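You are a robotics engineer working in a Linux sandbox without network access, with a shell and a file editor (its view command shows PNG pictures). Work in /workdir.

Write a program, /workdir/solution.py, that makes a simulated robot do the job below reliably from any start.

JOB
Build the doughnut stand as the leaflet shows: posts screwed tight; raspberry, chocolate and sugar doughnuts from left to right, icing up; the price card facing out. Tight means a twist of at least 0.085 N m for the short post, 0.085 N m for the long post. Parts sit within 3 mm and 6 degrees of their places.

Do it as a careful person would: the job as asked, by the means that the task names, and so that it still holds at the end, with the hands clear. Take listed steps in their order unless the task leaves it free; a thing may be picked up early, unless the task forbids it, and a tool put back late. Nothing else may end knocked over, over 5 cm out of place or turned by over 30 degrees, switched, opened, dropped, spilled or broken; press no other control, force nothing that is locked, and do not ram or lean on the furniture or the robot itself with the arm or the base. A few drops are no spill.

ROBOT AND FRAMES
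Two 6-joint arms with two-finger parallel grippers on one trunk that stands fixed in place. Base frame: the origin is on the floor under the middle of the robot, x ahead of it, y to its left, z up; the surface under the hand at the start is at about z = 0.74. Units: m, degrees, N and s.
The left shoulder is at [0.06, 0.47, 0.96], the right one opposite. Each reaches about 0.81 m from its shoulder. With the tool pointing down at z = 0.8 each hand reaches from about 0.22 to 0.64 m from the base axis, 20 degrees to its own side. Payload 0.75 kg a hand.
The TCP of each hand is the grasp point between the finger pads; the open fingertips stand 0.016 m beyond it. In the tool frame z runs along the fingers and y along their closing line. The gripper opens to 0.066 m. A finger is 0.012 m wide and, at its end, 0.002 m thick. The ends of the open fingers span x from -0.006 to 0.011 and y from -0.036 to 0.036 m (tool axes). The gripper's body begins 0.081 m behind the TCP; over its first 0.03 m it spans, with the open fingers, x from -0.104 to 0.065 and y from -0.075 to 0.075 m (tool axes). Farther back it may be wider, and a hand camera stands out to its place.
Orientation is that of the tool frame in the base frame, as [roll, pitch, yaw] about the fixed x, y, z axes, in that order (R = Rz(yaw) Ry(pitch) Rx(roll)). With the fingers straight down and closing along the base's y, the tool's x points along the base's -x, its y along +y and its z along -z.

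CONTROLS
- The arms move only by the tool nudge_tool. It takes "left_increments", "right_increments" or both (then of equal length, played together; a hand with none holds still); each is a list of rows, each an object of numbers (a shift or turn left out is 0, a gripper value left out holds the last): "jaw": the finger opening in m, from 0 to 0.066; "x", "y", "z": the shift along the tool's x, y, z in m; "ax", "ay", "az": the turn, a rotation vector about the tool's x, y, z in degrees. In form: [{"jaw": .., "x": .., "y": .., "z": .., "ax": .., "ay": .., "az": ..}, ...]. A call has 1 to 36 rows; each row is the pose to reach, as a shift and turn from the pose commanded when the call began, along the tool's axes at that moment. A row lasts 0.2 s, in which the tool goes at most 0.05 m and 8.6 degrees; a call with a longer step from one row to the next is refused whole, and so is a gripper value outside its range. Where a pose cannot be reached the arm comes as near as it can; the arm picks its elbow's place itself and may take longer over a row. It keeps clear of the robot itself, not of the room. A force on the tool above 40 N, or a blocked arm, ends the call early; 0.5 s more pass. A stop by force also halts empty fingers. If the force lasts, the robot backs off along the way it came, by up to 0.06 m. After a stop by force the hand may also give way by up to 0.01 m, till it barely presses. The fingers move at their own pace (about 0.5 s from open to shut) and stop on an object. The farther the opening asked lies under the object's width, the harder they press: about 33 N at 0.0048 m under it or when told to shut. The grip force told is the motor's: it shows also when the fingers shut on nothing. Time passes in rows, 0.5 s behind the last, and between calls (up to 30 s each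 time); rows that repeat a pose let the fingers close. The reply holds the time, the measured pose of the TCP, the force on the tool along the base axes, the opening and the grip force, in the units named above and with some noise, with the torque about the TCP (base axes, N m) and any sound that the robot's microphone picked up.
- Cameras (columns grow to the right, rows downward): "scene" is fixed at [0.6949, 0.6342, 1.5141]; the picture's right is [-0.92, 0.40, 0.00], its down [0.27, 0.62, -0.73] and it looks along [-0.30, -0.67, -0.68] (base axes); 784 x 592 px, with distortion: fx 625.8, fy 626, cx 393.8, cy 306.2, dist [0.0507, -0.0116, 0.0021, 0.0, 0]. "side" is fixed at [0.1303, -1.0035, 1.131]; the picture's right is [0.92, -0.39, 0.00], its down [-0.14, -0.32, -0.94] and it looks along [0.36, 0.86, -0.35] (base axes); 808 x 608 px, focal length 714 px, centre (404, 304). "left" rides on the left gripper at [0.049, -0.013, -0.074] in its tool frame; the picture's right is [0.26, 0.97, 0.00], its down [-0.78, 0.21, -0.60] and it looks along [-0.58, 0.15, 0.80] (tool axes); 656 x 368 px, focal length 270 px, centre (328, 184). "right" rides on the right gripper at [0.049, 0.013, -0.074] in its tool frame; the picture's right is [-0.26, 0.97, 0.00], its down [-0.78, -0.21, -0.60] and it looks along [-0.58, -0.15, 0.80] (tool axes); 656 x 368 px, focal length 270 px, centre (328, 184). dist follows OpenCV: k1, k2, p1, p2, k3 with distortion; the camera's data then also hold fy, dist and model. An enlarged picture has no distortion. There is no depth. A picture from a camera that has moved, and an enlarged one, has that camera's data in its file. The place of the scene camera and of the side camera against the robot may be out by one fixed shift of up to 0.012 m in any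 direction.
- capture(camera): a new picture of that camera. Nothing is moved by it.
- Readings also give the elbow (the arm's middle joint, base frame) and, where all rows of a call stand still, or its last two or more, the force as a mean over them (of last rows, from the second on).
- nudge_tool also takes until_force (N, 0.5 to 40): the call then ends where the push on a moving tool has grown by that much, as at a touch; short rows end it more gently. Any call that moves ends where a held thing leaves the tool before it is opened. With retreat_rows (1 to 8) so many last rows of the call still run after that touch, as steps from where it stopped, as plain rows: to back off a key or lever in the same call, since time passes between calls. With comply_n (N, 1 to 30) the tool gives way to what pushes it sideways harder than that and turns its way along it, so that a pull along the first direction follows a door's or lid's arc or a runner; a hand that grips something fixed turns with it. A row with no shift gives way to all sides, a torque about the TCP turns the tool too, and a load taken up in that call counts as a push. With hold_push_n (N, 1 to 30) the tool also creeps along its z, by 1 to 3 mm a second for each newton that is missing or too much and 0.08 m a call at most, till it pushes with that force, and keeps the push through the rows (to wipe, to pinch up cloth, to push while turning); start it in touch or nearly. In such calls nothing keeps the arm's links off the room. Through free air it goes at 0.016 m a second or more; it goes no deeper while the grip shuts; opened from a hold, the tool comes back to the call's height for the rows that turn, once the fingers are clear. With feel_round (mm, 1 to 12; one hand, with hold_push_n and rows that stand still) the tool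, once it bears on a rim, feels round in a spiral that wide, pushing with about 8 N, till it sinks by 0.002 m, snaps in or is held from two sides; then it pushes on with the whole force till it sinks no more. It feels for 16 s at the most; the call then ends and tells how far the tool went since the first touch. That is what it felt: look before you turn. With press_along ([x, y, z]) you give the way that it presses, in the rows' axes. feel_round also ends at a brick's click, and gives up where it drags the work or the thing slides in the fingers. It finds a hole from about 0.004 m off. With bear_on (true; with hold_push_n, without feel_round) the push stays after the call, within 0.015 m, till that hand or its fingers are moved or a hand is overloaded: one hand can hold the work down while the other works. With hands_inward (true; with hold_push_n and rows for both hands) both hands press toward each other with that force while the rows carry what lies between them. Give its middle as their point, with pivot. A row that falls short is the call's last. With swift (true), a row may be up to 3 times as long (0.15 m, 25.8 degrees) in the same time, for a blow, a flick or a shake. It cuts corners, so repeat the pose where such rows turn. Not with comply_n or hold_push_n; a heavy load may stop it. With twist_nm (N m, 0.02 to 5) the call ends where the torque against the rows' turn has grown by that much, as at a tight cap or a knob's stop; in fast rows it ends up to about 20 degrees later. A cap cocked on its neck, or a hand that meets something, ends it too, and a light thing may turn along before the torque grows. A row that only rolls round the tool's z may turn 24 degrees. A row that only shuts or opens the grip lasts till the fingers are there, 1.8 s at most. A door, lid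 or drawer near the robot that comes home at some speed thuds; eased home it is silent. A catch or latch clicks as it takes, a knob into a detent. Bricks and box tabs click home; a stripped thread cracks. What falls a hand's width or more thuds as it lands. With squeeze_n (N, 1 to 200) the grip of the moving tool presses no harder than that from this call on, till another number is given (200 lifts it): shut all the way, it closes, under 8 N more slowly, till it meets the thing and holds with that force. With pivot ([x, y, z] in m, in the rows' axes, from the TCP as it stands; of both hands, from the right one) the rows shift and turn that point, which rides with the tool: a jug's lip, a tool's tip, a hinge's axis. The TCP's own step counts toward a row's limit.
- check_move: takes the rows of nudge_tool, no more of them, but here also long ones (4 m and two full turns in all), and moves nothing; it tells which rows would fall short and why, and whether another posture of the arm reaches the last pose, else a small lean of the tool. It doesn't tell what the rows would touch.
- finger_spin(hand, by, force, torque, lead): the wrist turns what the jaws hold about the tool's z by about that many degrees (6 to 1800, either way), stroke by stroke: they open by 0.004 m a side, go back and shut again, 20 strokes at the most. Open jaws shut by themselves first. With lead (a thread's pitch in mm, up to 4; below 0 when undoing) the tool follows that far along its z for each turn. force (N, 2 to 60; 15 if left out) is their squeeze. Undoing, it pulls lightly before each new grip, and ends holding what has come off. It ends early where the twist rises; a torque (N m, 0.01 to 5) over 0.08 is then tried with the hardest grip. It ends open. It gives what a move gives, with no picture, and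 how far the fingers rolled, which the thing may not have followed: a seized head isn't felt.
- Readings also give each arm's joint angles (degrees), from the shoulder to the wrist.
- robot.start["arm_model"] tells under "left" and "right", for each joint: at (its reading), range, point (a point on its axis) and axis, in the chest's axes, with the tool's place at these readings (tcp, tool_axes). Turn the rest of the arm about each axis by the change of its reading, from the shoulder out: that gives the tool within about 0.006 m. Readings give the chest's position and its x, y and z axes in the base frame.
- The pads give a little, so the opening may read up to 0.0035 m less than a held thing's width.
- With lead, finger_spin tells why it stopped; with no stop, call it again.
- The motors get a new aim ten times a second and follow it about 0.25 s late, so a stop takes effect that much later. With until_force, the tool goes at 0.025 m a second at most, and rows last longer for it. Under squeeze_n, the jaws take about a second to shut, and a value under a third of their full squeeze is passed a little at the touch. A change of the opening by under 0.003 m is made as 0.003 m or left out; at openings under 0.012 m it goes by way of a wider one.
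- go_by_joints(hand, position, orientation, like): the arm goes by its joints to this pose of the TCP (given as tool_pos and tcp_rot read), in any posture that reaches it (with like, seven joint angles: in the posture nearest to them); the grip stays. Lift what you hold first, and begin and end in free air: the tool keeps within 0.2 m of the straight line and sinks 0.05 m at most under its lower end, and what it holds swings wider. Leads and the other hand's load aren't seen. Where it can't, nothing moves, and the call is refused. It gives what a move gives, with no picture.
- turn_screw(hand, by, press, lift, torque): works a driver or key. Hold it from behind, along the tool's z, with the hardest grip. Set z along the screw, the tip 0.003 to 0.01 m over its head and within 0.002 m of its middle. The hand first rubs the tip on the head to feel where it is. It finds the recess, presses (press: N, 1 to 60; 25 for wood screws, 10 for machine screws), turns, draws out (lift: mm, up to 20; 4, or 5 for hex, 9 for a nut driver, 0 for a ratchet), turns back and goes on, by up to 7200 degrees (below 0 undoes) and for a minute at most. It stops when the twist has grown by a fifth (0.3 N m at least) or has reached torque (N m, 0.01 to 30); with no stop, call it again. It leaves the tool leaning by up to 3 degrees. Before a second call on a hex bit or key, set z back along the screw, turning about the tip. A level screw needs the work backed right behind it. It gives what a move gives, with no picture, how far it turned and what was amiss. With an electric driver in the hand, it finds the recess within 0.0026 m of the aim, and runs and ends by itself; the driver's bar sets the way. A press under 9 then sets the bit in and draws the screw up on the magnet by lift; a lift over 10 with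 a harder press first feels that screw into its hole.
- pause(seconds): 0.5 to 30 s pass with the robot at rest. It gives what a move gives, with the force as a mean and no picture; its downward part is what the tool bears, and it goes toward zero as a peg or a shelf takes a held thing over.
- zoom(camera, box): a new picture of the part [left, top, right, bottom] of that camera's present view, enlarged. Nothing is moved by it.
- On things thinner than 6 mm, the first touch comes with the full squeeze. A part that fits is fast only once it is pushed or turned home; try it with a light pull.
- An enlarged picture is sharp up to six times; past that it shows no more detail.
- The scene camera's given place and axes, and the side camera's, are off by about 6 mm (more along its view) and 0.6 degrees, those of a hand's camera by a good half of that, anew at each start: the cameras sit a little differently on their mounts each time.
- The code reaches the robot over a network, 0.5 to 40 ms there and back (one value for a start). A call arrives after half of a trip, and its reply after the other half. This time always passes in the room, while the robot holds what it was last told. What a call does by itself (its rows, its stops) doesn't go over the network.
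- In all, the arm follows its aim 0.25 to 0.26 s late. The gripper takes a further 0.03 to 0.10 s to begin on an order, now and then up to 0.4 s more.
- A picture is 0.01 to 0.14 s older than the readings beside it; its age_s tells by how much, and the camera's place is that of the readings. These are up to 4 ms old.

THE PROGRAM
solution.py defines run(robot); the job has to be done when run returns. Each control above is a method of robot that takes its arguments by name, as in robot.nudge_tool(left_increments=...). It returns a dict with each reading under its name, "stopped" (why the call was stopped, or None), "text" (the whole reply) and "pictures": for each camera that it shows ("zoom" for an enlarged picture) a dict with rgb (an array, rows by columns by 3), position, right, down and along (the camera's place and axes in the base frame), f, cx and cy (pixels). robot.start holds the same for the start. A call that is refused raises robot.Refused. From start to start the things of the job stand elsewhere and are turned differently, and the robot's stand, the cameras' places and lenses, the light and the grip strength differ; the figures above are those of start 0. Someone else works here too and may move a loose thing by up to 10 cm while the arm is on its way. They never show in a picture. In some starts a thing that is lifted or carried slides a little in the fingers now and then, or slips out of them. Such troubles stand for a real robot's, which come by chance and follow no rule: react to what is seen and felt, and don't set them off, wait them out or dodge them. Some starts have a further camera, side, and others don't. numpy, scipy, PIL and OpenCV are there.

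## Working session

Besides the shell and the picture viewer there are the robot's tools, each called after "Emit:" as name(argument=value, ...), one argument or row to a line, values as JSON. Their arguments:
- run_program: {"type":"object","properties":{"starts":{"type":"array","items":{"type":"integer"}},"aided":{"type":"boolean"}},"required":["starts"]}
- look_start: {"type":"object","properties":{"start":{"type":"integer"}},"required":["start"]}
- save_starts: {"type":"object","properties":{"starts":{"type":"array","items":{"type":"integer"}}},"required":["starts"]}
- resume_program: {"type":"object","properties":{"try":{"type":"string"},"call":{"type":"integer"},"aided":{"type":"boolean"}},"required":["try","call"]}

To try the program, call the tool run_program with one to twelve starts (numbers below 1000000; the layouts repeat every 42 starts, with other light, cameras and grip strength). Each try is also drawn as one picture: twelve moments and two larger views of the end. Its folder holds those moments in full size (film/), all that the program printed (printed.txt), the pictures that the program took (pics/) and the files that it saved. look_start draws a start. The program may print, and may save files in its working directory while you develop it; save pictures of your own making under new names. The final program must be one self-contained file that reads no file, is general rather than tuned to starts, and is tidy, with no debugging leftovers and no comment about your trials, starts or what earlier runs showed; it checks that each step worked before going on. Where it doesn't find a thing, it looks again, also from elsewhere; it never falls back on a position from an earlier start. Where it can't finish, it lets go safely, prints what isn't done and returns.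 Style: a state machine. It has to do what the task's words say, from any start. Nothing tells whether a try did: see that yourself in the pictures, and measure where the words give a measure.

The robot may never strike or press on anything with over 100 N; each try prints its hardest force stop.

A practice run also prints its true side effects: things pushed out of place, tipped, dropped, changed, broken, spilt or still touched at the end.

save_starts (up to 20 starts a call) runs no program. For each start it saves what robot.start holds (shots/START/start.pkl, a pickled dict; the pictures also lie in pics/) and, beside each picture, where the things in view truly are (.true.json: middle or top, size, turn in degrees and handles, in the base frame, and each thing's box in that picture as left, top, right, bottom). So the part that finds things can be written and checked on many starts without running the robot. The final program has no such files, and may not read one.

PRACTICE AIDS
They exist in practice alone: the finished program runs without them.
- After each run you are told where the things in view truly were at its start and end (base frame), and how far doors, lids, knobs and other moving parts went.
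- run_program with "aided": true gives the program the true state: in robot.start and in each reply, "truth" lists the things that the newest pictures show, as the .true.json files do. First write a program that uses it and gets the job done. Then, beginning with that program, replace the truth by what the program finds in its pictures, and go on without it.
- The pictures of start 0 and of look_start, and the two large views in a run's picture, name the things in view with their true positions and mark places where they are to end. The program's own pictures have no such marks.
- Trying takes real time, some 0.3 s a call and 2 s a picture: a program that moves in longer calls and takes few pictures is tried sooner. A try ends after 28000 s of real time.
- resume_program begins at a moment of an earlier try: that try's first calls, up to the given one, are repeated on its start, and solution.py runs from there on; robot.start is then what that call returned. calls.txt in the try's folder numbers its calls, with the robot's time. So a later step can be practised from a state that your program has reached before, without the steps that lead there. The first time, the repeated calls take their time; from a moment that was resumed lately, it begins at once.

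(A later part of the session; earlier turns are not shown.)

```bash
cd /workdir; cat src/58_things.py src/60_bench.py src/65_plan.py
```

```text
# ---------------------------------------------------------------- the loose parts
def post_shape(length):
    """The wooden part of a post, above its brass ferrule."""
    dome = [(POST_RADIUS * np.cos(a), length + POST_RADIUS * (np.sin(a) - 1)) for a in np.radians([0, 20, 40, 60, 80])]
    return lathe([(POST_RADIUS, FERRULE)] + dome, 32)


def rate_disc(view):
    return 1 - np.maximum(view.ground, ramp(view.light, 0.8, 1.1)), 1 - view.dark


def rate_ring(view):
    backdrop = np.maximum(view.ground, view.white)
    return 1 - view.ground, np.maximum(backdrop, view.dark)


def rate_post(view):
    return view.warm * (1 - view.brass) * ramp(view.light, 0.25, 0.4), np.ones_like(view.warm)


def rate_card(view):
    body = ramp(view.light, 0.95, 0.75) * (1 - view.ground) * ramp(view.warmth, 0.25, 0.15)
    width = int(view.focal / 40) | 1
    return cv2.morphologyEx(body, cv2.MORPH_CLOSE, np.ones((width, width), np.uint8)), 1 - body


def rate_rack(view):
    return view.warm, view.ground


# A disc's wall mirrors the ground, so that only its top face has an outline to go by.
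DISC_SHAPE = lathe([(DISC_RADIUS, DISC_HEIGHT - 0.0008), (DISC_RADIUS - 0.0008, DISC_HEIGHT)])
# A doughnut's coating makes its outline sit a little high.
RING_SHAPE = lathe([(0.019 + 0.0095 * np.cos(a), 0.0015 + RING_HEIGHT / 2 * (1 + np.sin(a)))
                    for a in np.radians(np.arange(-90, 91, 15))])
CARD_SHAPE = block(np.r_[-CARD[:2] / 2, 0.0], np.r_[CARD[:2] / 2, CARD[2]])
RACK_SHAPE = block(np.r_[-RACK[:2] / 2, 0.002], np.r_[RACK[:2] / 2, RACK[2]])
# For each kind of part: its shape, its rating, its radius and height, its width in the grip, the squeeze it takes.
KINDS = {"disc": (DISC_SHAPE, rate_disc, DISC_RADIUS, DISC_HEIGHT, (0.053, 0.061), 200),
         "card": (CARD_SHAPE, rate_card, CARD[1] / 2, CARD[2], (0.001, 0.005), 200)}
KINDS.update({name: (RING_SHAPE, rate_ring, RING_RADIUS, RING_HEIGHT, (0.044, 0.060), 3.0) for name in FLAVOURS})
KINDS.update({name: (post_shape(length), rate_post, POST_RADIUS, length, (0.011, 0.016), 200)
              for name, length in POST_LENGTHS.items()})
PAD = 0.008 * UP    # where the pads hold a post or the card, in the tool frame


class Thing:
    """A part, with its origin in the middle of its foot."""

    def __init__(self, kind, frame):
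        self.kind, self.pose = kind, frame
        self.moves = self.setbacks = 0
        self.shape, self.rate, self.radius, self.height, self.grip_range, self.squeeze = KINDS[kind]

    @property
    def place(self):
        return self.pose[:3, 3]

    @property
    def is_round(self):
        return self.kind == "disc" or self.kind in FLAVOURS

    @property
    def open_jaw(self):
        return WIDE_OPEN if self.is_round else 0.036

    @property
    def release_jaw(self):
        return WIDE_OPEN if self.is_round else 2 * self.radius + 0.012

    def obstacle(self):
        half = (CARD[0] / 2 if self.kind == "card" else 0.0, 0.0)
        height = POST_LENGTHS["long post"] if self.kind in POSTS else self.height
        return prism(self.place, self.place[2] + height, half, self.radius, heading(self.pose[:3, 0]))

    def grip_pose(self, rotation):
        """The tool pose with this rotation at which the pads lie on the part."""
        if self.is_round:
            depth, gap = (0.004, 0.002) if self.kind == "disc" else (0.007, 0.003)
            tilt = np.radians(lean(rotation[:, 2]))
            pad, height = FINGERTIP - depth * UP, gap + depth * np.cos(tilt) + 0.0055 * np.sin(tilt)
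        else:
            pad, height = PAD, self.height - (0.008 if self.kind == "card" else 0.012)
        return pose(apply(self.pose, height * UP) - rotation @ pad, rotation)

    def in_grip(self, tool):
        """The part's pose in the tool frame once the pads have centred it and set it square."""
        held = inverse(tool) @ self.pose
        axis, across = held[:3, 2] * (1, 0, 1) / np.hypot(held[0, 2], held[2, 2]), np.array([0.0, np.sign(held[1, 1]), 0.0])
        height = (PAD - held[:3, 3]) @ axis
        return pose(apply(held, height * UP) * (1, 0, 1) - height * axis, np.column_stack([np.cross(across, axis), across, axis]))

    def hull_points(self):
        """A few points all over the part, in its own frame."""
        if self.kind == "card":
            return block(CARD_SHAPE.min(0), CARD_SHAPE.max(0), 0.02)
        return lathe([(self.radius, z) for z in np.linspace(0, self.height, int(self.height / 0.02) + 2)], 10)

    def fit(self, views, guess, spread, reaches, **options):
        return fit_shape(views, self.shape, guess, spread, self.rate, reaches, **options)

    def fit_held(self, view, held):
        """The part's pose in the tool frame and its support; between the pads it can only slide and swing."""
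        shape, swings = apply(held, self.shape) - PAD, (0,)
        if self.kind in FLAVOURS:
            middle = shape.mean(0)
            shape = middle + (shape - middle) * (1.025, (view.opening + 0.0025) / (2 * RING_RADIUS), 1.0)
            spread = (0.0015, 0.0002, 0.0005, 0.1, 0.3, 0.01)
        elif self.kind == "disc":
            spread = (0.003, 0.001, 0.002, 1.5, 3.0, 0.01)
        elif self.kind == "card":
            spread, swings = (0.002, 0.00005, 0.0005, 0.02, 3.0, 0.02), (0, 6, -6, 12, -12, 20, -20)
        else:
            spread, swings = (0.002, 0.0005, 0.001, 1.0, 4.0, 1.0), (0, 6, -6, 12, -12, 18, -18, 26, -26, 34, -34)
        best, best_support = held, 0.0
        for swing in swings:
            found, support = fit_shape([view], shape, pose(PAD, rot_y(swing)), spread, self.rate, (0.006, 0.002, 0.001),
                                       frame=lambda _: view.arm.mount())
            if support > best_support + 0.03:
                best, best_support = found @ pose(-PAD) @ held, support
            if best_support > 0.9:
                break
        return best, best_support


# ---------------------------------------------------------------- what is known of the table
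SURVEY_SPOTS = ((0.33, 0.55), (0.50, 0.58), (0.66, 0.52), (0.68, 0.28), (0.50, 0.32), (0.33, 0.28),
                (0.33, 0.02), (0.50, 0.04), (0.66, 0.02))
BLANKET = prism((0.5, 0.0), 0.875, (2.0, 2.0))              # covers all that stands on the table, but the leaflet
FAR_SIDE = prism((1.11, 0.0), 1.05, (0.5, 1.0), slope=0.3)  # covers the leaflet, wherever it stands


def box_on_table(frame, size):
    return prism(frame[:3, 3], TABLE + size[2], size[:2] / 2, yaw=heading(frame[:3, 0]))


def footprint_gap(places, obstacle):
    """The level distance from places to an obstacle's foot."""
    points = np.concatenate([places[..., :2], np.full(places.shape[:-1] + (1,), TABLE - 1.0)], -1)
    return clearance(points[..., None, :], [np.r_[obstacle[:8], 0.0]])


class Bench:
    """The table with all that is on it, and how far the stand is built."""

    def __init__(self, arms):
        self.stand, self.things = Stand(arms), []
        self.rack = self.holder = self.leaflet = self.tray = self.margins = None
        self.racked = None                          # the kind of post in each of the rack's holes
        self.card_in_holder = True
        self.built = [[], [], []]                   # the kinds of the parts on each stud, from the bottom up
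        self.turns = [0.0, 0.0, 0.0]                # how far each post has been turned
        self.twists = [0.0, 0.0, 0.0]               # the twist that each post was felt to withstand
        self.card_in_slot = False

    def stack_top(self, stud):
        """The height at which the next doughnut comes to lie on this stud."""
        return MARBLE + DISC_HEIGHT + RING_HEIGHT * sum(kind in FLAVOURS for kind in self.built[stud])

    def fixtures(self):
        behind = apply(self.leaflet, (0.1, 0.0, 0.0))
        leaflet = prism(behind, TABLE + LEAFLET[1], (0.1, LEAFLET[0] / 2), yaw=heading(self.leaflet[:3, 0]),
                        slope=LEAFLET_LEAN)
        return [leaflet, box_on_table(self.rack, RACK), box_on_table(self.holder, HOLDER + 0.008 * UP), self.tray]

    def stand_obstacles(self):
        yaw = heading(self.stand.pose[:3, 0])
        parts = [prism(self.stand.pose[:3, 3], MARBLE, SLAB[:2] / 2, yaw=yaw),
                 prism(self.stand.place(SLOT), MARBLE + (SLOT_FLOOR + CARD[2] if self.card_in_slot else BRASS[2]),
                       BRASS[:2] / 2, yaw=yaw)]
        for stud, kinds in enumerate(self.built):
            place = self.stand.place(STUDS[stud])
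            height = DISC_HEIGHT + POST_LENGTHS[POSTS[stud]] + 0.002 if len(kinds) > 1 else STUD_HEIGHT
            parts.append(prism(place, MARBLE + height, radius=POST_RADIUS if len(kinds) > 1 else 0.003))
            if kinds:
                parts.append(prism(place, self.stack_top(stud), radius=RING_RADIUS))
        return parts

    def obstacles(self, but=None, under=None):
        """All that stands on the table, but one thing and what lies under the given place."""
        if self.holder is None:
            return TRUNK + [BLANKET, FAR_SIDE]
        parts = TRUNK + self.fixtures() + self.stand_obstacles() + [thing.obstacle() for thing in self.things if thing is not but]
        return [part for part in parts if under is None or part[2] > under[2] + 0.002 or footprint_gap(under, part) > -0.002]

    def floor_at(self, place):
        """The height of what a round part rests on here; half way at the tray's edge."""
        if footprint_gap(np.asarray(place), self.stand_obstacles()[0]) < 0:
            return MARBLE
        return TABLE + (TRAY - TABLE) * ramp(footprint_gap(np.asarray(place), self.tray), 0.024, -0.004)

    def loose(self, kind):
        """The surest sightings of a kind, no more of them than are still wanted."""
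        wanted = PART_COUNTS[kind] - sum(kinds.count(kind) for kinds in self.built)
        return [thing for thing in self.things if thing.kind == kind][:wanted]

    def rings_wanted(self, stud):
        return RING_COUNTS[stud] - self.built[stud].count(FLAVOURS[stud])

    def take(self, thing):
        """Notes that a part has left its place."""
        self.things.remove(thing)
        if thing.kind == "card":
            self.card_in_holder = False
        for hole, x in enumerate(RACK_HOLES):
            if flat_distance(apply(self.rack, (x, 0.0, 0.0)), thing.place) < 0.02:
                self.racked[hole] = None

    def read(self, atlas):
        """Finds the fixtures and the loose parts anew."""
        if self.tray is None:
            self.leaflet, self.margins = spot_leaflet(atlas), table_margins(atlas)
        self.tray = spot_tray(atlas)
        slab = self.stand_obstacles()[0]
        allowed = (self.margins > 0) & (footprint_gap(MAP, slab) > 0.01) & (apply(inverse(self.leaflet), np.dstack(
            [MAP, np.zeros(MAP.shape[:2])]))[..., 0] < 0.2)
        self.read_rack(atlas, allowed)
        allowed &= footprint_gap(MAP, box_on_table(self.rack, RACK)) > 0.012
        sightings = spot_round_things(atlas, allowed)
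        self.read_holder(atlas, allowed, sightings)
        holder = box_on_table(self.holder, HOLDER)
        self.things = [thing for thing in self.things if thing.kind in POSTS and thing.setbacks]
        self.things += [Thing(kind, pose(np.r_[place, self.floor_at(place)])) for kind, place, _ in sightings
                        if footprint_gap(place, holder) > 0.012]
        self.things += [Thing(kind, self.rack @ pose((x, 0.0, RACK_FLOOR)))
                        for kind, x in zip(self.racked, RACK_HOLES) if kind]
        if self.card_in_holder:
            self.things.append(Thing("card", self.holder @ pose((0.0, 0.0, HOLDER_FLOOR))))

    def read_rack(self, atlas, allowed):
        guess, score = spot_block(atlas, RACK, atlas.layer("warm", TABLE + RACK[2]), allowed)
        if score < 0.55:
            raise Setback("the rack of posts is not in sight")
        if self.rack is not None and guess[:3, 0] @ self.rack[:3, 0] < 0:
            guess = guess @ pose(rotation=rot_z(180))
        self.rack = fit_shape(atlas.nearest(guess[:3, 3], 6), RACK_SHAPE, guess, (0.01, 0.01, 0.0002, 0.01, 0.01, 4),
                              rate_rack, (0.012, 0.005, 0.003))[0]
        if self.racked is None:
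            above = RACK_FLOOR + np.mean(list(POST_LENGTHS.values()))
            tallest = np.argmin([atlas.seen_through(apply(self.rack, (x, 0.0, above))) for x in RACK_HOLES])
            self.racked = ["long post" if hole == tallest else "short post" for hole in range(3)]

    def read_holder(self, atlas, allowed, sightings):
        likely = allowed * (1.0 if self.holder is None else flat_distance(MAP, self.holder[:3, 3]) < 0.13)
        for _, place, score in sightings:
            likely = likely * (1 - 0.5 * ramp(score, 0.8, 0.9) * (flat_distance(MAP, place) < 0.04))
        height = TABLE + HOLDER[2]
        wood = np.maximum(atlas.layer("warm", height), 0.8 * (1 - atlas.layer("ground", height)))
        holder, score = spot_block(atlas, HOLDER, wood, likely)
        if score > 0.55:
            self.holder = holder
        elif self.holder is None:
            raise Setback("the card's holder is not in sight")


# ---------------------------------------------------------------- planning: how to take a part and how to put it
APPROACH, UPRIGHT_REACH = 0.065, 0.567
TILTS = (0, 10, 20, 30, 38, 45, 50)
SLAB_SPOTS = block((-0.12, -0.03, 0.0), (0.12, 0.05, 0.0), 0.03)


def awkwardness(arm, tools, opening, obstacles):
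    """What it costs to pass through these tool poses; infinite if it cannot be done."""
    joints = [arm.joints_for(tool) for tool in tools]
    if any(q is None for q in joints):
        return np.inf
    spare = np.minimum(joints - JOINT_LOW - (0, 0, 6, 0, 0, 0), JOINT_HIGH - joints).min()
    if spare < 1.5:
        return np.inf
    points = hand_points(opening)
    room = clearance(np.array([apply(tool, points) for tool in tools]), obstacles).min()
    if room < 0.003:
        return np.inf
    return (4 * ramp(room, 0.016, 0.003) ** 2 + 2 * ramp(spare, 16.0, 2.0)
            + abs(joints[0][3]) / 60 + abs(joints[0][5]) / 150)


def cheapest(options):
    """Of (cost, choice) pairs the one that costs least; (inf, None) if none can be done."""
    return min((option for option in options if option[0] < np.inf), key=lambda option: option[0],
               default=(np.inf, None))


def plan_pick(arm, bench, thing, tilt, azimuths=range(0, 360, 10)):
    """The cost and the tool rotation of the best grip on a part with this tilt."""
    obstacles = bench.obstacles(but=thing, under=thing.place)

    def option(azimuth):
        grip = thing.grip_pose(tool_rotation(azimuth, tilt))
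        tools = [grip @ pose((0.0, 0.0, -back)) for back in (0.0, 0.02, APPROACH)] + [shifted(grip, 0.04 * UP)]
        return awkwardness(arm, tools, thing.open_jaw, obstacles), grip[:3, :3]

    return cheapest(map(option, azimuths))


def unseen_marble(arm, tool, stand):
    """The share of the marble that the hand's camera misses from this tool pose."""
    local = apply(inverse(tool @ arm.mount()), stand.place(SLAB_SPOTS))
    return np.mean(np.any(np.abs(local[:, :2]) * HAND_FOCAL > local[:, 2:] * HAND_PICTURE / 2, axis=1))


def plan_put(arm, bench, thing, held, target, hover, on_stand=True):
    """The cost and the tool pose of the best way to lower a held part on to the target from hover above it.

    A doughnut may be let go a little above its place, where the hand would meet the post's top.
    """
    obstacles = bench.obstacles(but=thing, under=target[:3, 3])

    def option(spin):
        tool = target @ pose(rotation=rot_z(spin)) @ inverse(held)
        above = shifted(tool, hover * UP)
        unseen = unseen_marble(arm, above, bench.stand) if on_stand else 0.0
        for drop in (0.0, 0.006, 0.012, 0.018) if on_stand and thing.kind in FLAVOURS else (0.0,):
            low = shifted(tool, drop * UP)
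            tools = [low, shifted(low, 0.02 * UP), shifted(low, 0.05 * UP), above, low @ pose((0.0, 0.0, -0.04))]
            cost = awkwardness(arm, tools, thing.release_jaw, obstacles)
            yield cost + drop / 0.006 + 3 * unseen, low
            if cost < 2.0:
                return

    spins = (0,) if thing.kind == "card" else range(0, 360, 10)
    return cheapest(choice for spin in spins for choice in option(spin))


def plan_fitting(arm, bench, thing, target, hover):
    """The cost and the tool rotation of a grip with which a part can go straight to its place on the stand."""
    def option(tilt, **azimuths):
        cost, rotation = plan_pick(arm, bench, thing, tilt, **azimuths)
        if rotation is not None:
            held = inverse(thing.grip_pose(rotation)) @ thing.pose
            cost += abs(tilt) / 12 + plan_put(arm, bench, thing, held, target, hover)[0]
        return cost, rotation

    if thing.kind == "card":
        yaw = heading(thing.pose[:3, 0])
        return cheapest(option(tilt, azimuths=[yaw + turn]) for tilt in (0, -12, 12, 24) for turn in (0, 180))
    limit = 10 if thing.kind == "disc" else 30 if thing.is_round else 45
    return cheapest(option(tilt) for tilt in TILTS if tilt <= limit)


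def best_fitting(arm, bench, thing, target, hover):
    """What fitting a round part would cost if it lay handy for this arm."""
    return min(tilt / 12 + plan_put(arm, bench, thing, inverse(thing.grip_pose(tool_rotation(0, tilt))) @ thing.pose,
                                    target, hover)[0] for tilt in TILTS[:3])


def spot_strains(bench, thing, receiver, keep_off=()):
    """For each cell of the map, how ill it suits as a spot for the receiving arm to take a part from."""
    others = [part for part in bench.obstacles(but=thing) if part is not bench.tray] + list(keep_off)
    gap = np.min([footprint_gap(MAP, part) for part in others], axis=0)
    free = (gap > 0.042) & (bench.margins > 0.05) & (np.abs(footprint_gap(MAP, bench.tray)) > 0.04)
    return np.where(free, 25 * np.maximum(flat_distance(MAP, receiver.shoulder) - 0.56, 0.0)
                    + 4 * ramp(gap, 0.09, 0.042) ** 2 + 2 * flat_distance(MAP, thing.place), np.inf)


def plan_spot(arm, bench, thing, held, strains, tries=4):
    """The cost and the pose of the best spot on which the arm can set a held part down."""
    reach = 0.575 + HAND_LENGTH * np.sin(np.radians(lean(held[:3, 2])))
    strains = np.where(flat_distance(MAP, arm.shoulder) < reach, strains, np.inf)
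    for _ in range(tries):
        place, least = peak_of(-strains)
        if least == -np.inf:
            break
        spot = pose(np.r_[place, bench.floor_at(place)])
        cost = plan_put(arm, bench, thing, held, spot, 0.04, on_stand=False)[0]
        if cost < np.inf:
            return cost - least, spot
        strains[flat_distance(MAP, place) < 0.03] = np.inf
    return np.inf, None


def plan_ferry(arms, bench, thing, receiver, keep_off=()):
    """How to move a disc or a doughnut to a free spot that suits the receiving arm: arm, tool rotation and spot."""
    reach = np.inf if keep_off else max(flat_distance(thing.place, receiver.shoulder) - 0.04, 0.55)
    strains = np.where((flat_distance(MAP, receiver.shoulder) < reach) & (flat_distance(MAP, thing.place) > 0.03),
                       spot_strains(bench, thing, receiver, keep_off), np.inf)

    def option(arm, tilt):
        cost, rotation = plan_pick(arm, bench, thing, tilt)
        if rotation is None:
            return np.inf, None
        put, spot = plan_spot(arm, bench, thing, inverse(thing.grip_pose(rotation)) @ thing.pose, strains)
        return cost + put + tilt / 20, (arm, rotation, spot)

    return cheapest(option(arm, tilt) for arm in arms for tilt in TILTS)


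# ---------------------------------------------------------------- planning: how to drag the base into reach
# Places on the table and the slab's turn are complex numbers here.
DRAG_STEP, DRAG_RADIUS = 0.01, 0.11     # the radius sets how readily the slab turns when it is pulled
DRAG_GRIPS = [(turn, tilt) for tilt in (0, 20, 35) for turn in (90, -90, 60, -60, 120, -120)]
SLAB_RIM = np.array([x + 1j * y for x, y, _ in block(-SLAB / 2, SLAB / 2, 0.03)
                     if np.isclose(abs(x), SLAB[0] / 2) or np.isclose(abs(y), SLAB[1] / 2)])
SLAB_RIM = np.unique(SLAB_RIM)


def planar(points):
    return np.asarray(points)[..., 0] + 1j * np.asarray(points)[..., 1]


def out_of_reach(centre, turn, leaflet):
    """By how much the slab lies too far off, or too near the leaflet or the trunk, to be worked on.

    One of the hands has to stand upright over each stud, and the left one has to bring the posts and the card.
    """
    places = centre[..., None] + turn[..., None] * planar(np.vstack([STUDS, SLOT]))
    left, right = (np.abs(places - planar(SHOULDERS[hand])) for hand in ("left", "right"))
    ahead = ((planar(leaflet[:3, 3]) - places) / planar(leaflet[:3, 0])).real
    return np.max([np.minimum(left, right) - UPRIGHT_REACH, left - (0.65, 0.65, 0.65, 0.575), 0.08 - ahead,
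                   0.235 - places.real], axis=(0, -1))


def dragged(centre, turn, stud, way, steps=20):
    """The slab's centres and turns, a step apart, while a stud is pulled the given way."""
    centres, turns = [], []
    for _ in range(steps):
        lever = turn * stud
        turn = turn * np.exp(1j * (np.conj(lever) * way).imag * DRAG_STEP / (DRAG_RADIUS ** 2 + np.abs(lever) ** 2))
        centre = centre + lever + way * DRAG_STEP - turn * stud
        centres.append(centre)
        turns.append(turn)
    return np.stack(centres, -1), np.stack(turns, -1)


def drag_grip(arms, bench, stud, shift):
    """The arm and the tool pose with which a stud is best pulled; it closes along the way, or nearly so."""
    obstacles = bench.obstacles(under=bench.stand.place(STUDS[stud] + STUD_HEIGHT * UP))

    def option(arm, turn, tilt):
        rotation = tool_rotation(heading(shift) + turn, tilt)
        tips = bench.stand.place(STUDS[stud]) + (0.003 + 0.0055 * np.sin(np.radians(tilt))) * UP
        grip = pose(tips + 0.005 * UP - rotation @ (FINGERTIP - 0.005 * UP), rotation)
        tools = [shifted(grip, part * shift + rise * UP) for part in (0.0, 0.5, 1.0) for rise in (0.0, 0.05)]
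        return awkwardness(arm, tools, 0.03, obstacles) + tilt / 15 + abs(abs(turn) - 90) / 20, (arm, grip)

    return cheapest(option(arm, *grip) for arm in arms for grip in DRAG_GRIPS)[1]


class DragSearch:
    """Seeks up to four drags that bring the base into reach, keeping a margin to all that has to stay put."""

    def __init__(self, arms, bench, margin, overhang):
        self.arms, self.bench, self.margin = arms, bench, margin
        self.start = planar(bench.stand.pose[:3, 3]), planar(bench.stand.pose[:3, 0])
        self.gaps = np.min([footprint_gap(MAP, part) for part in bench.fixtures()] + [bench.margins + margin + overhang], axis=0)
        self.things = [thing for thing in bench.things if thing.is_round]
        self.places = planar(np.reshape([thing.place for thing in self.things], (-1, 3)))
        self.studs, self.ways = np.broadcast_arrays(planar(STUDS)[:, None], np.exp(1j * np.radians(np.arange(0, 360, 15))))
        x, y, yaw = np.mgrid[-35:36, -35:36, -36:37]
        centres, turns = self.start[0] + 0.01 * (x + 1j * y), self.start[1] * np.exp(1j * np.radians(5 * yaw))
        goals = np.array([self.arrived(*row) & (self.room(*row) >= margin) for row in zip(centres, turns)])
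        self.to_go = 0.01 * ndimage.distance_transform_edt(~goals)

    def arrived(self, centres, turns):
        return out_of_reach(centres, turns, self.bench.leaflet) < -0.008

    def room(self, centres, turns):
        rim = centres[..., None] + turns[..., None] * SLAB_RIM
        return at_place(self.gaps, np.stack([rim.real, rim.imag], -1)).min(-1)

    def nearness(self, centres, turns):
        local = (self.places - centres[..., None]) / turns[..., None]
        return np.hypot(np.maximum(np.abs(local.real) - SLAB[0] / 2, 0), np.maximum(np.abs(local.imag) - SLAB[1] / 2, 0))

    def cell(self, centre, turn):
        shift = (centre - self.start[0]) / 0.01
        return tuple(np.clip(np.rint([shift.real + 35, shift.imag + 35, np.angle(turn / self.start[1], deg=True) / 5 + 36]),
                             0, np.array(self.to_go.shape) - 1).astype(int))

    def grippable(self, starts, ends):
        """Whether one arm with one grip reaches both ends of a pull."""
        can = np.zeros(ends.shape, bool)
        for arm in self.arms:
            for turn, tilt in DRAG_GRIPS:
                wrist = planar(arm.shoulder) + HAND_LENGTH * np.sin(np.radians(tilt)) * self.ways * np.exp(1j * np.radians(turn))
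                can |= (np.abs(starts - wrist) < 0.575)[..., None] & (np.abs(ends - wrist[..., None]) < 0.575)
        return can

    def expand(self, cost, centre, turn, swept, route):
        """All that one more drag leads to, each with whether it is in reach."""
        centres, turns = dragged(centre, turn, self.studs, self.ways)
        here = np.array([centre]), np.array([turn])
        free = self.room(centres, turns) >= min(self.margin, self.room(*here)[0] - 0.001)
        free = np.logical_and.accumulate(free, axis=-1) & self.grippable(centre + turn * self.studs, centres + turns * self.studs[..., None])
        free[..., 0] = False
        met = self.nearness(centres, turns) < np.minimum(RING_RADIUS + 0.014, self.nearness(*here)[0] - 0.002)
        met = np.logical_or.accumulate(met, axis=-2)
        costs = cost + 1 + 8 * DRAG_STEP * np.arange(centres.shape[-1]) + 1.2 * (met & ~swept).sum(-1)
        arrived = self.arrived(centres, turns)
        for index in map(tuple, np.argwhere(free)):
            run = np.s_[index[0], index[1], :index[2] + 1]
            leg = (index[0], self.ways[index[:2]], centres[run], turns[run], met[index])
            yield arrived[index], (costs[index], centres[index], turns[index], swept | met[index], route + [leg])

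    def routes(self):
        """Routes into reach, the cheapest first. A leg is a stud, a way, the slab's poses and the parts it meets."""
        frontier, plans, visited = [(0.0, *self.start, np.zeros(len(self.things), bool), [])], [], set()
        for _ in range(4):
            reached = [entry for node in frontier for entry in self.expand(*node)]
            plans += [node for arrived, node in reached if arrived]
            bound, frontier = min((node[0] for node in plans), default=np.inf), []
            underway = [(self.cell(*node[1:3]), node) for arrived, node in reached if not arrived and node[0] + 1 < bound]
            for cell, node in sorted(underway, key=lambda entry: entry[1][0] + 45 * self.to_go[entry[0]]):
                if len(frontier) < 60 and tuple(np.array(cell) // 2) not in visited:
                    visited.add(tuple(np.array(cell) // 2))
                    frontier.append(node)
        return [node[-1] for node in sorted(plans, key=lambda node: node[0])]


def plan_drag(arms, bench):
    """The next drag: the arm, its grip, the shift, the loose parts in its way, and the lane of the whole route."""
    for margin, overhang in ((0.016, -0.008), (0.008, 0.01), (0.003, 0.04)):
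        search = DragSearch(arms, bench, margin, overhang)
        for route in search.routes()[:200]:
            stud, way, centres, _, met = route[0]
            shift = DRAG_STEP * len(centres) / np.ceil(len(centres) / 10) * np.array([way.real, way.imag, 0.0])
            grip = drag_grip(arms, bench, stud, shift)
            if grip is not None:
                lane = [prism((centre.real, centre.imag), MARBLE, SLAB[:2] / 2, yaw=np.angle(turn, deg=True))
                        for leg in route for centre, turn in zip(leg[2][::-2], leg[3][::-2])]
                return *grip, shift, [search.things[k] for k in np.flatnonzero(met)], lane
    raise Setback("there is no way to drag the base into reach")
```

```bash
cd /workdir; cat src/40_view.py src/45_atlas.py; cat dev/hook.py
```

```text
# ---------------------------------------------------------------- pictures
TABLE_TINT = np.array([-0.16, -0.08])   # log(red / green) and log(blue / green) of the table in white light


def picture_pose(picture):
    u, _, v = np.linalg.svd(np.array([picture["right"], picture["down"], picture["along"]], float).T)
    return pose(picture["position"], u @ v)


def ramp(values, zero, one):
    return np.clip((values - zero) / (one - zero), 0.0, 1.0)


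class View:
    """A picture of a hand's camera, with that camera's pose and colour ratings for each pixel."""

    def __init__(self, picture, arm):
        self.rgb = np.asarray(picture["rgb"])
        self.focal = picture["f"]
        self.centre = np.array([picture["cx"], picture["cy"]]) - 0.5
        self.arm, self.q, self.opening = arm, arm.q.copy(), arm.opening
        self.smooth = cv2.GaussianBlur(self.rgb.astype(np.float32), (0, 0), 0.8)
        self.open = self.beside_fingers()
        self.red, self.blue, self.light = self.balance()

    @property
    def pose(self):
        return self.arm.tool_at(self.q) @ self.arm.mount()

    def project(self, points, camera=None):
        local = apply(inverse(self.pose if camera is None else camera), points)
        return local[..., :2] / np.maximum(local[..., 2:], 1e-3) * self.focal + self.centre

    def sample(self, image, pixels):
        pixels = np.clip(pixels, -1e4, 1e4).astype(np.float32)
        return cv2.remap(image, pixels[..., 0], pixels[..., 1], cv2.INTER_LINEAR)

    def merit(self):
        """How well each pixel shows the table: near, steep and unhidden counts most."""
        rows, columns = np.indices(self.open.shape, np.float32)
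        across, down = (columns - self.centre[0]) / self.focal, (rows - self.centre[1]) / self.focal
        x, y, z, height = self.pose[2]
        steep = np.maximum(-(x * across + y * down + z) / np.sqrt(across ** 2 + down ** 2 + 1), 0.01)
        return (self.open * ramp(steep, 0.35, 0.9) / ((height - TABLE) / steep + 0.1) ** 2).astype(np.float32)

    def beside_fingers(self):
        mask = np.ones(self.rgb.shape[:2], np.uint8)
        for side in (-1, 1):
            for near, far in zip(FINGER, FINGER[1:]):
                corners = finger_section(near, side, self.opening) + finger_section(far, side, self.opening)
                pixels = self.project(corners, self.arm.mount())
                cv2.fillConvexPoly(mask, cv2.convexHull(np.clip(pixels, -2e4, 2e4).astype(np.int32)), 0)
        margin = int(self.focal * (0.015 if self.arm.errors.any() else 0.06))
        return cv2.erode(mask, np.ones((2 * margin + 1,) * 2, np.uint8)).astype(np.float32)

    def balance(self):
        """The pixels' red and blue tint and their lightness, without the colour cast that the table shows."""
        logs = np.log(self.smooth + 4.0)
        tint = np.stack([logs[..., 0] - logs[..., 1], logs[..., 2] - logs[..., 1]], -1)
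        greenish = ((tint.sum(-1) < -0.13) & (np.abs(tint[..., 0] - tint[..., 1] + 0.05) < 0.33) & (tint[..., 0] < 0.04)
                    & (self.smooth[..., 1] > 60) & (self.open > 0))
        known = self.arm.table_tint
        if greenish.mean() > (0.25 if known is not None else 0.02):
            known = np.r_[np.median(tint[greenish], axis=0), np.median(self.smooth[..., 1][greenish])]
        elif known is None:
            known = np.r_[TABLE_TINT, 130.0]
        self.arm.table_tint = known
        red, blue = np.moveaxis((tint - known[:2] + TABLE_TINT).astype(np.float32), -1, 0)
        return red, blue, self.smooth[..., 1] / np.float32(known[2])

    # ---- ratings from 0 to 1 for each pixel
    @property
    def warmth(self):
        return self.red - self.blue

    @property
    def table(self):
        warmth = self.warmth
        return (ramp(self.red + self.blue, -0.09, -0.15) * ramp(warmth, 0.14, 0.08) * ramp(warmth, -0.38, -0.30)
                * ramp(self.light, 0.25, 0.35))

    @property
    def tray(self):
        return ramp(self.warmth, -0.33, -0.43) * ramp(self.light, 0.15, 0.25)

    @property
    def ground(self):
        return np.maximum(self.table, self.tray)

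    @property
    def white(self):
        return ramp(np.abs(self.red + self.blue), 0.14, 0.09) * ramp(np.abs(self.warmth), 0.2, 0.13) * ramp(self.light, 0.6, 0.8)

    @property
    def warm(self):
        return ramp(self.warmth, 0.10, 0.18) * ramp(self.red, -0.04, 0.01)

    @property
    def brass(self):
        return ramp(self.blue, -0.65, -0.85) * ramp(self.red + 0.4 * self.blue, 0.05, -0.05)

    @property
    def dark(self):
        return ramp(self.light, 0.72, 0.55) * (1 - self.ground) * ramp(self.warmth, 0.25, 0.15)

    @property
    def crimson(self):
        return ramp(self.red, 0.5, 0.8) * ramp(self.blue, -0.15, 0.0) * ramp(self.red + np.log(self.light + 0.01), -0.4, -0.1)


def outline(view, camera, shape, count):
    """Points on the outline of a convex shape, their pixels and the outward normals there."""
    pixels = view.project(shape, camera)
    hull = cv2.convexHull(pixels.astype(np.float32), returnPoints=False)[:, 0]
    after = np.roll(hull, -1)
    edges = pixels[after] - pixels[hull]
    lengths = np.linalg.norm(edges, axis=1) + 1e-9
    ends = np.cumsum(lengths)
    stations = (np.arange(count) + 0.5) / count * ends[-1]
    index = np.searchsorted(ends, stations)
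    part = (1 - (ends[index] - stations) / lengths[index])[:, None]
    points = shape[hull[index]] * (1 - part) + shape[after[index]] * part
    normals = edges[index][:, ::-1] * (1, -1) / lengths[index, None]
    placed = view.project(points, camera)
    outward = np.sign(np.sum(normals * (placed - pixels[hull].mean(0)), axis=1))
    return points, placed, normals * outward[:, None]


def find_edges(view, pixels, normals, reach, inside, outside):
    """Seeks along each normal the step from inside to outside; gives its pixel and whether it is there."""
    band = int(np.clip(view.focal / 45, 6, 14))
    steps = np.arange(-reach - band - 2, reach + band + 2.1, 0.5)
    lines = pixels[:, None] + steps[None, :, None] * normals[:, None]
    within = ndimage.uniform_filter1d(view.sample(inside, lines), band, axis=1)
    without = ndimage.uniform_filter1d(view.sample(outside, lines), band, axis=1)
    shift = band // 2 + 2
    score = np.roll(within, shift, axis=1) * np.roll(without, -shift, axis=1)
    slope = np.linalg.norm(np.gradient(view.sample(view.smooth, lines), axis=1), axis=2)
    slope *= view.sample(view.open, lines) > 0.99
    rating = ramp(score, 0.3, 0.7) * slope * (np.abs(steps) <= reach) * (1 - 0.3 * np.abs(steps) / reach)
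    best = np.clip(rating.argmax(1), 1, len(steps) - 2)
    each = np.arange(len(pixels))
    before, peak, after = (slope[each, best + k] for k in (-1, 0, 1))
    fine = np.clip(0.5 * (before - after) / np.minimum(before - 2 * peak + after, -1e-3), -1, 1)
    return pixels + (steps[best] + 0.5 * fine)[:, None] * normals, rating[each, best] > 1.0


def fit_shape(views, shape, guess, spread, rate, reaches, frame=None, count=120, keep=None):
    """Fits a convex shape's pose to its outlines in the views.

    spread: how far the pose may leave the guess, along and about its own axes (m, degrees).
    rate: gives a view's ratings of the inside and the outside. reaches: search widths (m), wide to narrow.
    frame: gives a view's camera pose in the frame of the fit; the base frame if left out.
    Returns the pose and the share of the outline in view that agrees with it.
    """
    spread, state, support = np.asarray(spread, float), np.zeros(6), 0.0
    cameras = [view.pose if frame is None else frame(view) for view in views]
    ratings = [rate(view) for view in views]
    for reach in reaches:
        placed, found, in_view = guess @ from_twist(state * spread), [], 0
        for view, camera, (inside, outside) in zip(views, cameras, ratings):
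            points, pixels, normals = outline(view, inverse(placed) @ camera, shape, count)
            pixel_size = np.linalg.norm(apply(placed, points.mean(0)) - camera[:3, 3]) / view.focal
            hits, good = find_edges(view, pixels, normals, np.clip(reach / pixel_size, 2, 150), inside, outside)
            wanted = view.sample(view.open, pixels[None])[0] > 0.99
            if keep is not None:
                wanted &= keep(points)
            good &= wanted
            in_view += wanted.sum()
            found.append((view, camera, points[good], hits[good], normals[good] * pixel_size))
        if sum(len(entry[2]) for entry in found) < 10:
            return guess, 0.0
        noise = max(reach / 6, 0.0003)

        def misses(x):
            moved = guess @ from_twist(x * spread)
            return np.concatenate([np.sum((view.project(apply(moved, points), camera) - hits) * scale, axis=1)
                                   for view, camera, points, hits, scale in found])

        def residuals(x):
            scaled = misses(x) / noise
            return np.r_[np.sign(scaled) * np.sqrt(np.log1p(scaled ** 2)), x]

        state = least_squares(residuals, state, method="lm", diff_step=None, max_nfev=120).x
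        support = np.sum(np.abs(misses(state)) < max(reach / 2, 0.0008)) / max(in_view, count / 3)
    return guess @ from_twist(state * spread), support


# ---------------------------------------------------------------- the table seen from above
CELL = 0.004
MAP_X, MAP_Y = np.arange(0.12, 0.96, CELL), np.arange(-0.80, 0.80, CELL)
MAP = np.stack(np.meshgrid(MAP_X, MAP_Y, indexing="ij"), -1)


class Atlas:
    """Views laid over one another on a map of the table."""

    def __init__(self, views):
        self.views, self.merits = views, [view.merit() for view in views]

    def merge(self, images, height):
        """The sum of an image for each view, as they fall on the map at this height."""
        total = np.zeros(MAP.shape[:2], np.float32)
        cells = np.array([[0, CELL, MAP_X[0]], [CELL, 0, MAP_Y[0]], [0, 0, height], [0, 0, 1]])
        for view, merit, image in zip(self.views, self.merits, images):
            lens = np.array([[view.focal, 0, view.centre[0]], [0, view.focal, view.centre[1]], [0, 0, 1]])
            total += cv2.warpPerspective(image * merit, lens @ inverse(view.pose)[:3] @ cells, total.shape[::-1],
                                         flags=cv2.INTER_LINEAR | cv2.WARP_INVERSE_MAP)
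        return total

    def coverage(self, height):
        return self.merge([1.0] * len(self.views), height)

    def layer(self, rating, height):
        """The mean of one of the views' ratings, for things at this height."""
        return self.merge((getattr(view, rating) for view in self.views), height) / (self.coverage(height) + 1e-3)

    def nearest(self, place, count):
        """The views that see this place best."""
        merits = [view.sample(merit, view.project(np.reshape(place, (1, 1, 3)))).sum()
                  for view, merit in zip(self.views, self.merits)]
        return [self.views[k] for k in np.argsort(merits)[::-1][:count]]

    def seen_through(self, point):
        """How many views show the bare table or tray behind this point."""
        return sum(view.sample(view.ground * view.open, view.project(point[None])[None])[0, 0] for view in self.views)


def kernel_grid(half):
    axis = np.arange(-round(half / CELL), round(half / CELL) + 1) * CELL
    return np.stack(np.meshgrid(axis, axis, indexing="ij"), -1)


def box_kernel(size, yaw, half=0.17, offset=(0.0, 0.0)):
    local = kernel_grid(half) @ rot_z(yaw)[:2, :2] - offset
    return np.all(np.abs(local) <= np.asarray(size)[:2] / 2, axis=-1).astype(np.float32)


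def border_kernel(size, yaw, half=0.17):
    return box_kernel(size[:2] + 0.05, yaw, half) - box_kernel(size[:2] + 0.016, yaw, half)


def ring_kernel(inner, outer):
    radius = np.linalg.norm(kernel_grid(outer + CELL), axis=-1)
    return (ramp(radius, inner - CELL / 2, inner + CELL / 2) * ramp(radius, outer + CELL / 2, outer - CELL / 2)).astype(np.float32)


def correlate(layer, kernel):
    return cv2.filter2D(layer.astype(np.float32), -1, kernel / kernel.sum(), borderType=cv2.BORDER_CONSTANT)


def peak_of(score):
    index = np.unravel_index(score.argmax(), score.shape)
    return MAP[index], score[index]


def at_place(layer, places):
    cells = np.rint((np.asarray(places)[..., :2] - MAP[0, 0]) / CELL).astype(int)
    return layer[np.clip(cells[..., 0], 0, len(MAP_X) - 1), np.clip(cells[..., 1], 0, len(MAP_Y) - 1)]


def spot_slab(atlas):
    """Rough pose of the white slab with its brass slot, and a score of the match."""
    white = np.maximum(atlas.layer("white", MARBLE), atlas.layer("brass", MARBLE))
    ground, brass = atlas.layer("ground", MARBLE), atlas.layer("brass", MARBLE + BRASS[2])
    best = (None, 0.0)
    for yaw in range(0, 180, 5):
        shape = (correlate(white - 2 * ground, box_kernel(SLAB, yaw))
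                 + 0.5 * correlate(ground - white, border_kernel(SLAB, yaw)))
        for turn in (yaw, yaw - 180):
            slot = correlate(brass, box_kernel(BRASS[:2] + 0.016, turn, 0.09, SLOT[:2]))
            place, score = peak_of(shape * ramp(slot, 0.02, 0.15) + 0.3 * slot)
            if score > best[1]:
                best = (pose(np.r_[place, MARBLE], rot_z(turn)), score)
    return best


def spot_block(atlas, size, inside, allowed):
    """Pose on the table of a block of this size whose top has the given rating, and a score of the match."""
    ground, best = atlas.layer("ground", TABLE + size[2]), (None, 0.0)
    for yaw in range(-180, 0, 4):
        half = size[0] / 2 + 0.04
        score = correlate(inside, box_kernel(size, yaw, half)) * correlate(ground, border_kernel(size, yaw, half))
        place, score = peak_of(score * allowed)
        if score > best[1]:
            best = (pose(np.r_[place, TABLE], rot_z(yaw)), score)
    return best


def spot_leaflet(atlas):
    """The middle of the leaflet's foot, with x pointing behind it."""
    paper, table = 1 - atlas.layer("ground", TABLE), atlas.layer("table", TABLE)
    size, best = np.array([0.09, LEAFLET[0] - 0.01]), (None, -1.0)
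    for yaw in range(-21, 22, 3):
        behind = correlate(paper, box_kernel(size, yaw, 0.26, (size[0] / 2, 0.0)))
        ahead = correlate(table, box_kernel((0.016, size[1]), yaw, 0.26, (-0.008, 0.0)))
        beside = sum(correlate(table, box_kernel((0.02, 0.02), yaw, 0.26, (0.01, side * (size[1] / 2 + 0.012))))
                     for side in (-1, 1))
        place, score = peak_of(behind ** 2 * (ahead + 0.2 * beside) * (np.abs(MAP[..., 1]) < 0.4) * (MAP[..., 0] < 0.84))
        if score > best[1]:
            best = (pose(np.r_[place, TABLE], rot_z(yaw)), score)
    return best[0]


def largest_patch(layer):
    """The places of the largest connected part of a layer."""
    labels, count = ndimage.label(layer > 0.5)
    return MAP[labels == 1 + np.argmax(np.bincount(labels.ravel())[1:])] if count else MAP[:0, 0]


def spot_tray(atlas):
    places = largest_patch(atlas.layer("tray", TRAY))
    if len(places) < 200:
        raise Setback("the tray is not in sight")
    centre, size, yaw = cv2.minAreaRect(places.astype(np.float32))
    return prism(centre, (TABLE + TRAY) / 2, np.array(size) / 2 + CELL / 2, yaw=yaw)


def table_margins(atlas):
    """For each cell of the map, how far it lies inside the table's edges."""
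    places = largest_patch(ndimage.grey_closing(atlas.layer("ground", TABLE), 3))
    cells = np.rint((places - MAP[0, 0]) / CELL).astype(np.int32)[:, ::-1]
    top = cv2.fillConvexPoly(np.zeros(MAP.shape[:2], np.uint8), cv2.convexHull(cells), 1)
    return CELL * (ndimage.distance_transform_edt(top) - ndimage.distance_transform_edt(1 - top))


def spot_round_things(atlas, allowed, floor=TRAY - 0.002, backdrop="ground"):
    """Discs and doughnuts on a floor of the given rating, as (kind, place, score)."""
    middle, low = floor + 0.015, floor + 0.006
    body, beside = ring_kernel(0.013, 0.025), ring_kernel(0.033, 0.041)
    bare = atlas.layer(backdrop, middle)
    light, crimson, warm = (correlate(atlas.layer(rating, middle + 0.004), body)
                            for rating in ("light", "crimson", "warm"))
    rings = correlate(1 - bare, body) ** 2 * (0.3 + 0.7 * correlate(bare, beside)) * ramp(warm + crimson, 0.3, 0.5)
    discs = (correlate(atlas.layer("dark", low), ring_kernel(0.005, 0.025))
             * (0.3 + 0.7 * correlate(atlas.layer(backdrop, low), beside)))
    score, found = np.maximum(rings, discs) * allowed * (atlas.coverage(middle) > 0.5), []
    while score.max() > 0.5:
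        place, peak = peak_of(score)
        kind = "disc" if at_place(discs - rings, place) > 0 else flavour_of(at_place(light, place), at_place(crimson, place))
        found.append((kind, place, peak))
        score[flat_distance(MAP, place) < 0.045] = 0.0
    return found


def flavour_of(light, crimson):
    return "raspberry" if crimson > 0.08 else "sugar" if light > 0.95 else "chocolate"




# ================= dev hook
import pickle, time, traceback, sys
np.set_printoptions(precision=1, suppress=True, linewidth=250)
LOG, TAG, TRACE, NOW = [], [""], [], dict(t=0.0, n=0, truth=None)


class Logged:
    def __init__(self, robot):
        self._r, self.start, self.Refused = robot, robot.start, robot.Refused

    def __getattr__(self, name):
        def call(**kw):
            reply = getattr(self._r, name)(**kw)
            NOW["n"] += 1
            NOW["t"] = reply.get("t", NOW["t"])
            slim = {k: v for k, v in reply.items() if k not in ("pictures", "truth", "text")}
            if reply.get("truth"): NOW["truth"] = reply["truth"]
            if reply.get("sound"): say("SOUND", reply["sound"])
            if reply.get("stopped") and "torque grew" not in reply["stopped"]: say("STOP", reply["stopped"][:110])
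            LOG.append(dict(kind="call", n=NOW["n"], name=name, kw=kw, reply=slim, truth=reply.get("truth")))
            return reply
        return call


def nviews(): return sum(e["kind"] == "view" for e in LOG)
def say(*a): TRACE.append(f"{NOW['t']:.0f}s c{NOW['n']} v{nviews() - 1} " + " ".join(str(x) for x in a))
def mm(T): return to_twist(T) * [1e3, 1e3, 1e3, 1, 1, 1]
def note(**kw): LOG.append(dict(kind="note", view=nviews() - 1, **kw))
_view_init = View.__init__


def _logged_view(self, picture, arm=None):
    tint = arm.table_tint if arm else None
    _view_init(self, picture, arm)
    self.index = nviews()
    LOG.append(dict(kind="view", index=self.index, meta={k: v for k, v in picture.items() if k != "rgb"}, tag=TAG[0], tint=tint,
                    png=cv2.imencode(".png", self.rgb[..., ::-1])[1].tobytes(),
                    hand=arm and arm.hand, q=arm and arm.q.copy(), opening=arm and arm.opening, errors=arm and arm.errors.copy()))


View.__init__ = _logged_view


def wrap_call(owner, name, before=None, after=None, tag=False):
    if owner is not None and not hasattr(owner, name): return
    f = globals()[name] if owner is None else getattr(owner, name)
    def g(*a, **k):
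        old = TAG[0]
        if tag: TAG[0] = name
        try:
            if before: before(*a, **k)
            r = f(*a, **k)
            if after: after(r, *a, **k)
            return r
        finally: TAG[0] = old
    if owner is None: globals()[name] = g
    else: setattr(owner, name, g)


def _fit(r, t, views, guess, spread, reaches, **k):
    say("   fit", t.kind, "held" if k.get("frame") else "", mm(inverse(guess) @ r[0]), "s%.2f" % r[1])
    note(what="fit", thing=t.kind, views=[v.index for v in views], guess=guess, found=r[0], support=r[1], held=bool(k.get("frame")), tag=TAG[0], spread=spread, reaches=reaches)
def _veins(r, view, guess, *a, **k):
    if TAG[0] != "calibrate": say("   veins", r[1], mm(inverse(guess) @ r[0])[[0, 1, 2, 5]]); note(what="veins", guess=guess, found=r[0], n=r[1])
def _bench(r, b, atlas):
    say("bench", {k: len(b.loose(k)) for k in KINDS}, b.racked, "base", b.stand.pose[:2, 3] * 1e3, round(heading(b.stand.pose[:3, 0])))
    note(what="bench", views=[v.index for v in atlas.views], **state_of(b))
def state_of(b):
    d = {k: v for k, v in vars(b).items() if k not in ("stand", "things")}
    return pickle.loads(pickle.dumps(dict(d, pose=b.stand.pose, veins=b.stand.veins, things=[(t.kind, t.pose) for t in b.things])))
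wrap_call(Thing, "fit", after=_fit)
def _held(r, t, view, held):
    say("   held", t.kind, (r[0][:3, 3] - held[:3, 3]) * 1e3, mm(r[0] @ inverse(held))[3:], "s%.2f" % r[1])
    note(what="fit", thing=t.kind, views=[view.index], guess=held, found=r[0], support=r[1], held=True, tag=TAG[0])
wrap_call(Thing, "fit_held", after=_held)
wrap_call(None, "fit_veins", after=_veins)
wrap_call(Bench, "read", after=_bench)
wrap_call(Stand, "calibrate_on", after=lambda r, s, *a, **k: say("calibrated %.2f" % r, len(s.sightings)))
wrap_call(Fitter, "pick", tag=True, before=lambda f, a, t, r: say("pick", a.hand, t.kind, t.place * 1e3, "tilt %.0f az %.0f" % (lean(r[:, 2]), heading(-r[:, 0]))),
          after=lambda r, f, a, t, rot: say("   picked", r, a.opening, a.reply[a.hand + "_grip_force"]))
wrap_call(Fitter, "press", after=lambda r, f, e, s, d, p, *a, **k: say("   press %.1f of %.1f" % (r * 1e3, d * 1e3), (apply(f.arm.tool, p) - apply(e, p))[:2] * 1e3))
wrap_call(Fitter, "play", after=lambda r, *a: say("   play %.1f" % (r * 1e3)))
wrap_call(Arm, "roll", after=lambda r, a, d, pace=20, **k: d > 0 and d != 75 and say("   roll %.0f" % d, r, k, a.tool[:3, 3] * 1e3, a.reply[a.hand + "_grip_force"]))
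wrap_call(Fitter, "drag", tag=True, before=lambda f, a, g, s: say("drag", a.hand, s * 1e3, "tilt %.0f" % lean(g[:3, 2])), after=lambda r, f, *a: say("   base", f.stand.pose[:2, 3] * 1e3, round(heading(f.stand.pose[:3, 0]))))
wrap_call(Fitter, "set_down", tag=True, before=lambda f, s: say("set_down", s[:3, 3] * 1e3))
for _n in ("fit_disc", "stand_post", "tighten", "thread_ring", "insert_card", "survey", "calibrate", "find_base", "ferry", "right_post", "turn_over", "inspect"):
    wrap_call(Fitter, _n, tag=True, before=lambda f, *a, _n=_n, **k: say(_n, *[x for x in a if isinstance(x, int)]))
wrap_call(Job, "inspect", tag=True)
_print = print
def print(*a):
    _print(f"{NOW['t']:.0f}s", *a); say("PRINT", *a)
    if sys.exc_info()[2]: say("   at", " < ".join(f.name for f in traceback.extract_tb(sys.exc_info()[2])[::-1] if f.name not in ("g", "call")))


def dev_main(body):
    def run(robot):
        try:
            body(Logged(robot))
        except Exception:
            print(traceback.format_exc(limit=-3))
        _print("calls", NOW["n"], "t", NOW["t"], "views", nviews(), "cpu", round(time.process_time()), "MB", __import__("resource").getrusage(0).ru_maxrss // 1024)
        pickle.dump(LOG, open("log.pkl", "wb")); open("trace.txt", "w").write("\n".join(TRACE) + "\n")
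    return run


def snapshot(job):
    f = job.fitter
    d = state_of(job.bench); d["veins"] = None
    d["extra"] = [{k: v for k, v in vars(t).items() if k not in ("rate", "shape")} for t in job.bench.things]
    return dict(bench=d, arms=[{k: pickle.loads(pickle.dumps(getattr(a, k))) for k in ("errors", "lag_trim", "jaw", "table_tint", "command", "load")} for a in f.arms],
                arm=f.arms.index(f.arm), thing=f.thing and (f.thing.kind, f.thing.pose), held=f.held, call=NOW["n"] + NOW.get("base", 0))


def restore(robot, snap):
    robot.start = dict(robot.start, pictures={h: robot.capture(camera=h)["pictures"][h] for h in ("left", "right")})
    job = Job(robot); f, b = job.fitter, job.bench
    d = dict(snap["bench"])
    b.stand.pose, b.stand.veins = d.pop("pose"), d.pop("veins").astype(np.float32)
    b.things = [Thing(k, p) for k, p in d.pop("things")]
    for t, e in zip(b.things, d.pop("extra", [])): vars(t).update(e)
    vars(b).update(d)
    for a, s in zip(f.arms, snap["arms"]): vars(a).update(s); b.stand.tips[a] = None
    f.arm, f.thing, f.held = f.arms[snap["arm"]], snap["thing"] and Thing(*snap["thing"]), snap["held"]
    NOW["base"] = snap["call"]; job.surveys = 1
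    note(what="bench", views=[], **state_of(b))
    return job


wrap_call(Job, "next_step", after=lambda r, j: (note(what="snap", state=r.name, **snapshot(j)), say("== call", NOW["n"] + NOW.get("base", 0), r.name)))


def full(robot):
    if "SNAP" in globals():
        job = restore(robot, SNAP); survey = job.states[State.SURVEY]
        def once():
            job.states[State.SURVEY] = survey
            return job.next_step()
        job.states[State.SURVEY] = once
    else:
        job = Job(robot)
    try: job.work()
    finally: note(what="end", **state_of(job.bench))


run = dev_main(full)
wrap_call(Arm, "haul", after=lambda r, a, s: say("   hauled", a.tool[:3, 3] * 1e3, a.reply[a.hand + "_force"], a.opening))
wrap_call(Fitter, "put_aside", tag=True, before=lambda f: say("put_aside"))
```

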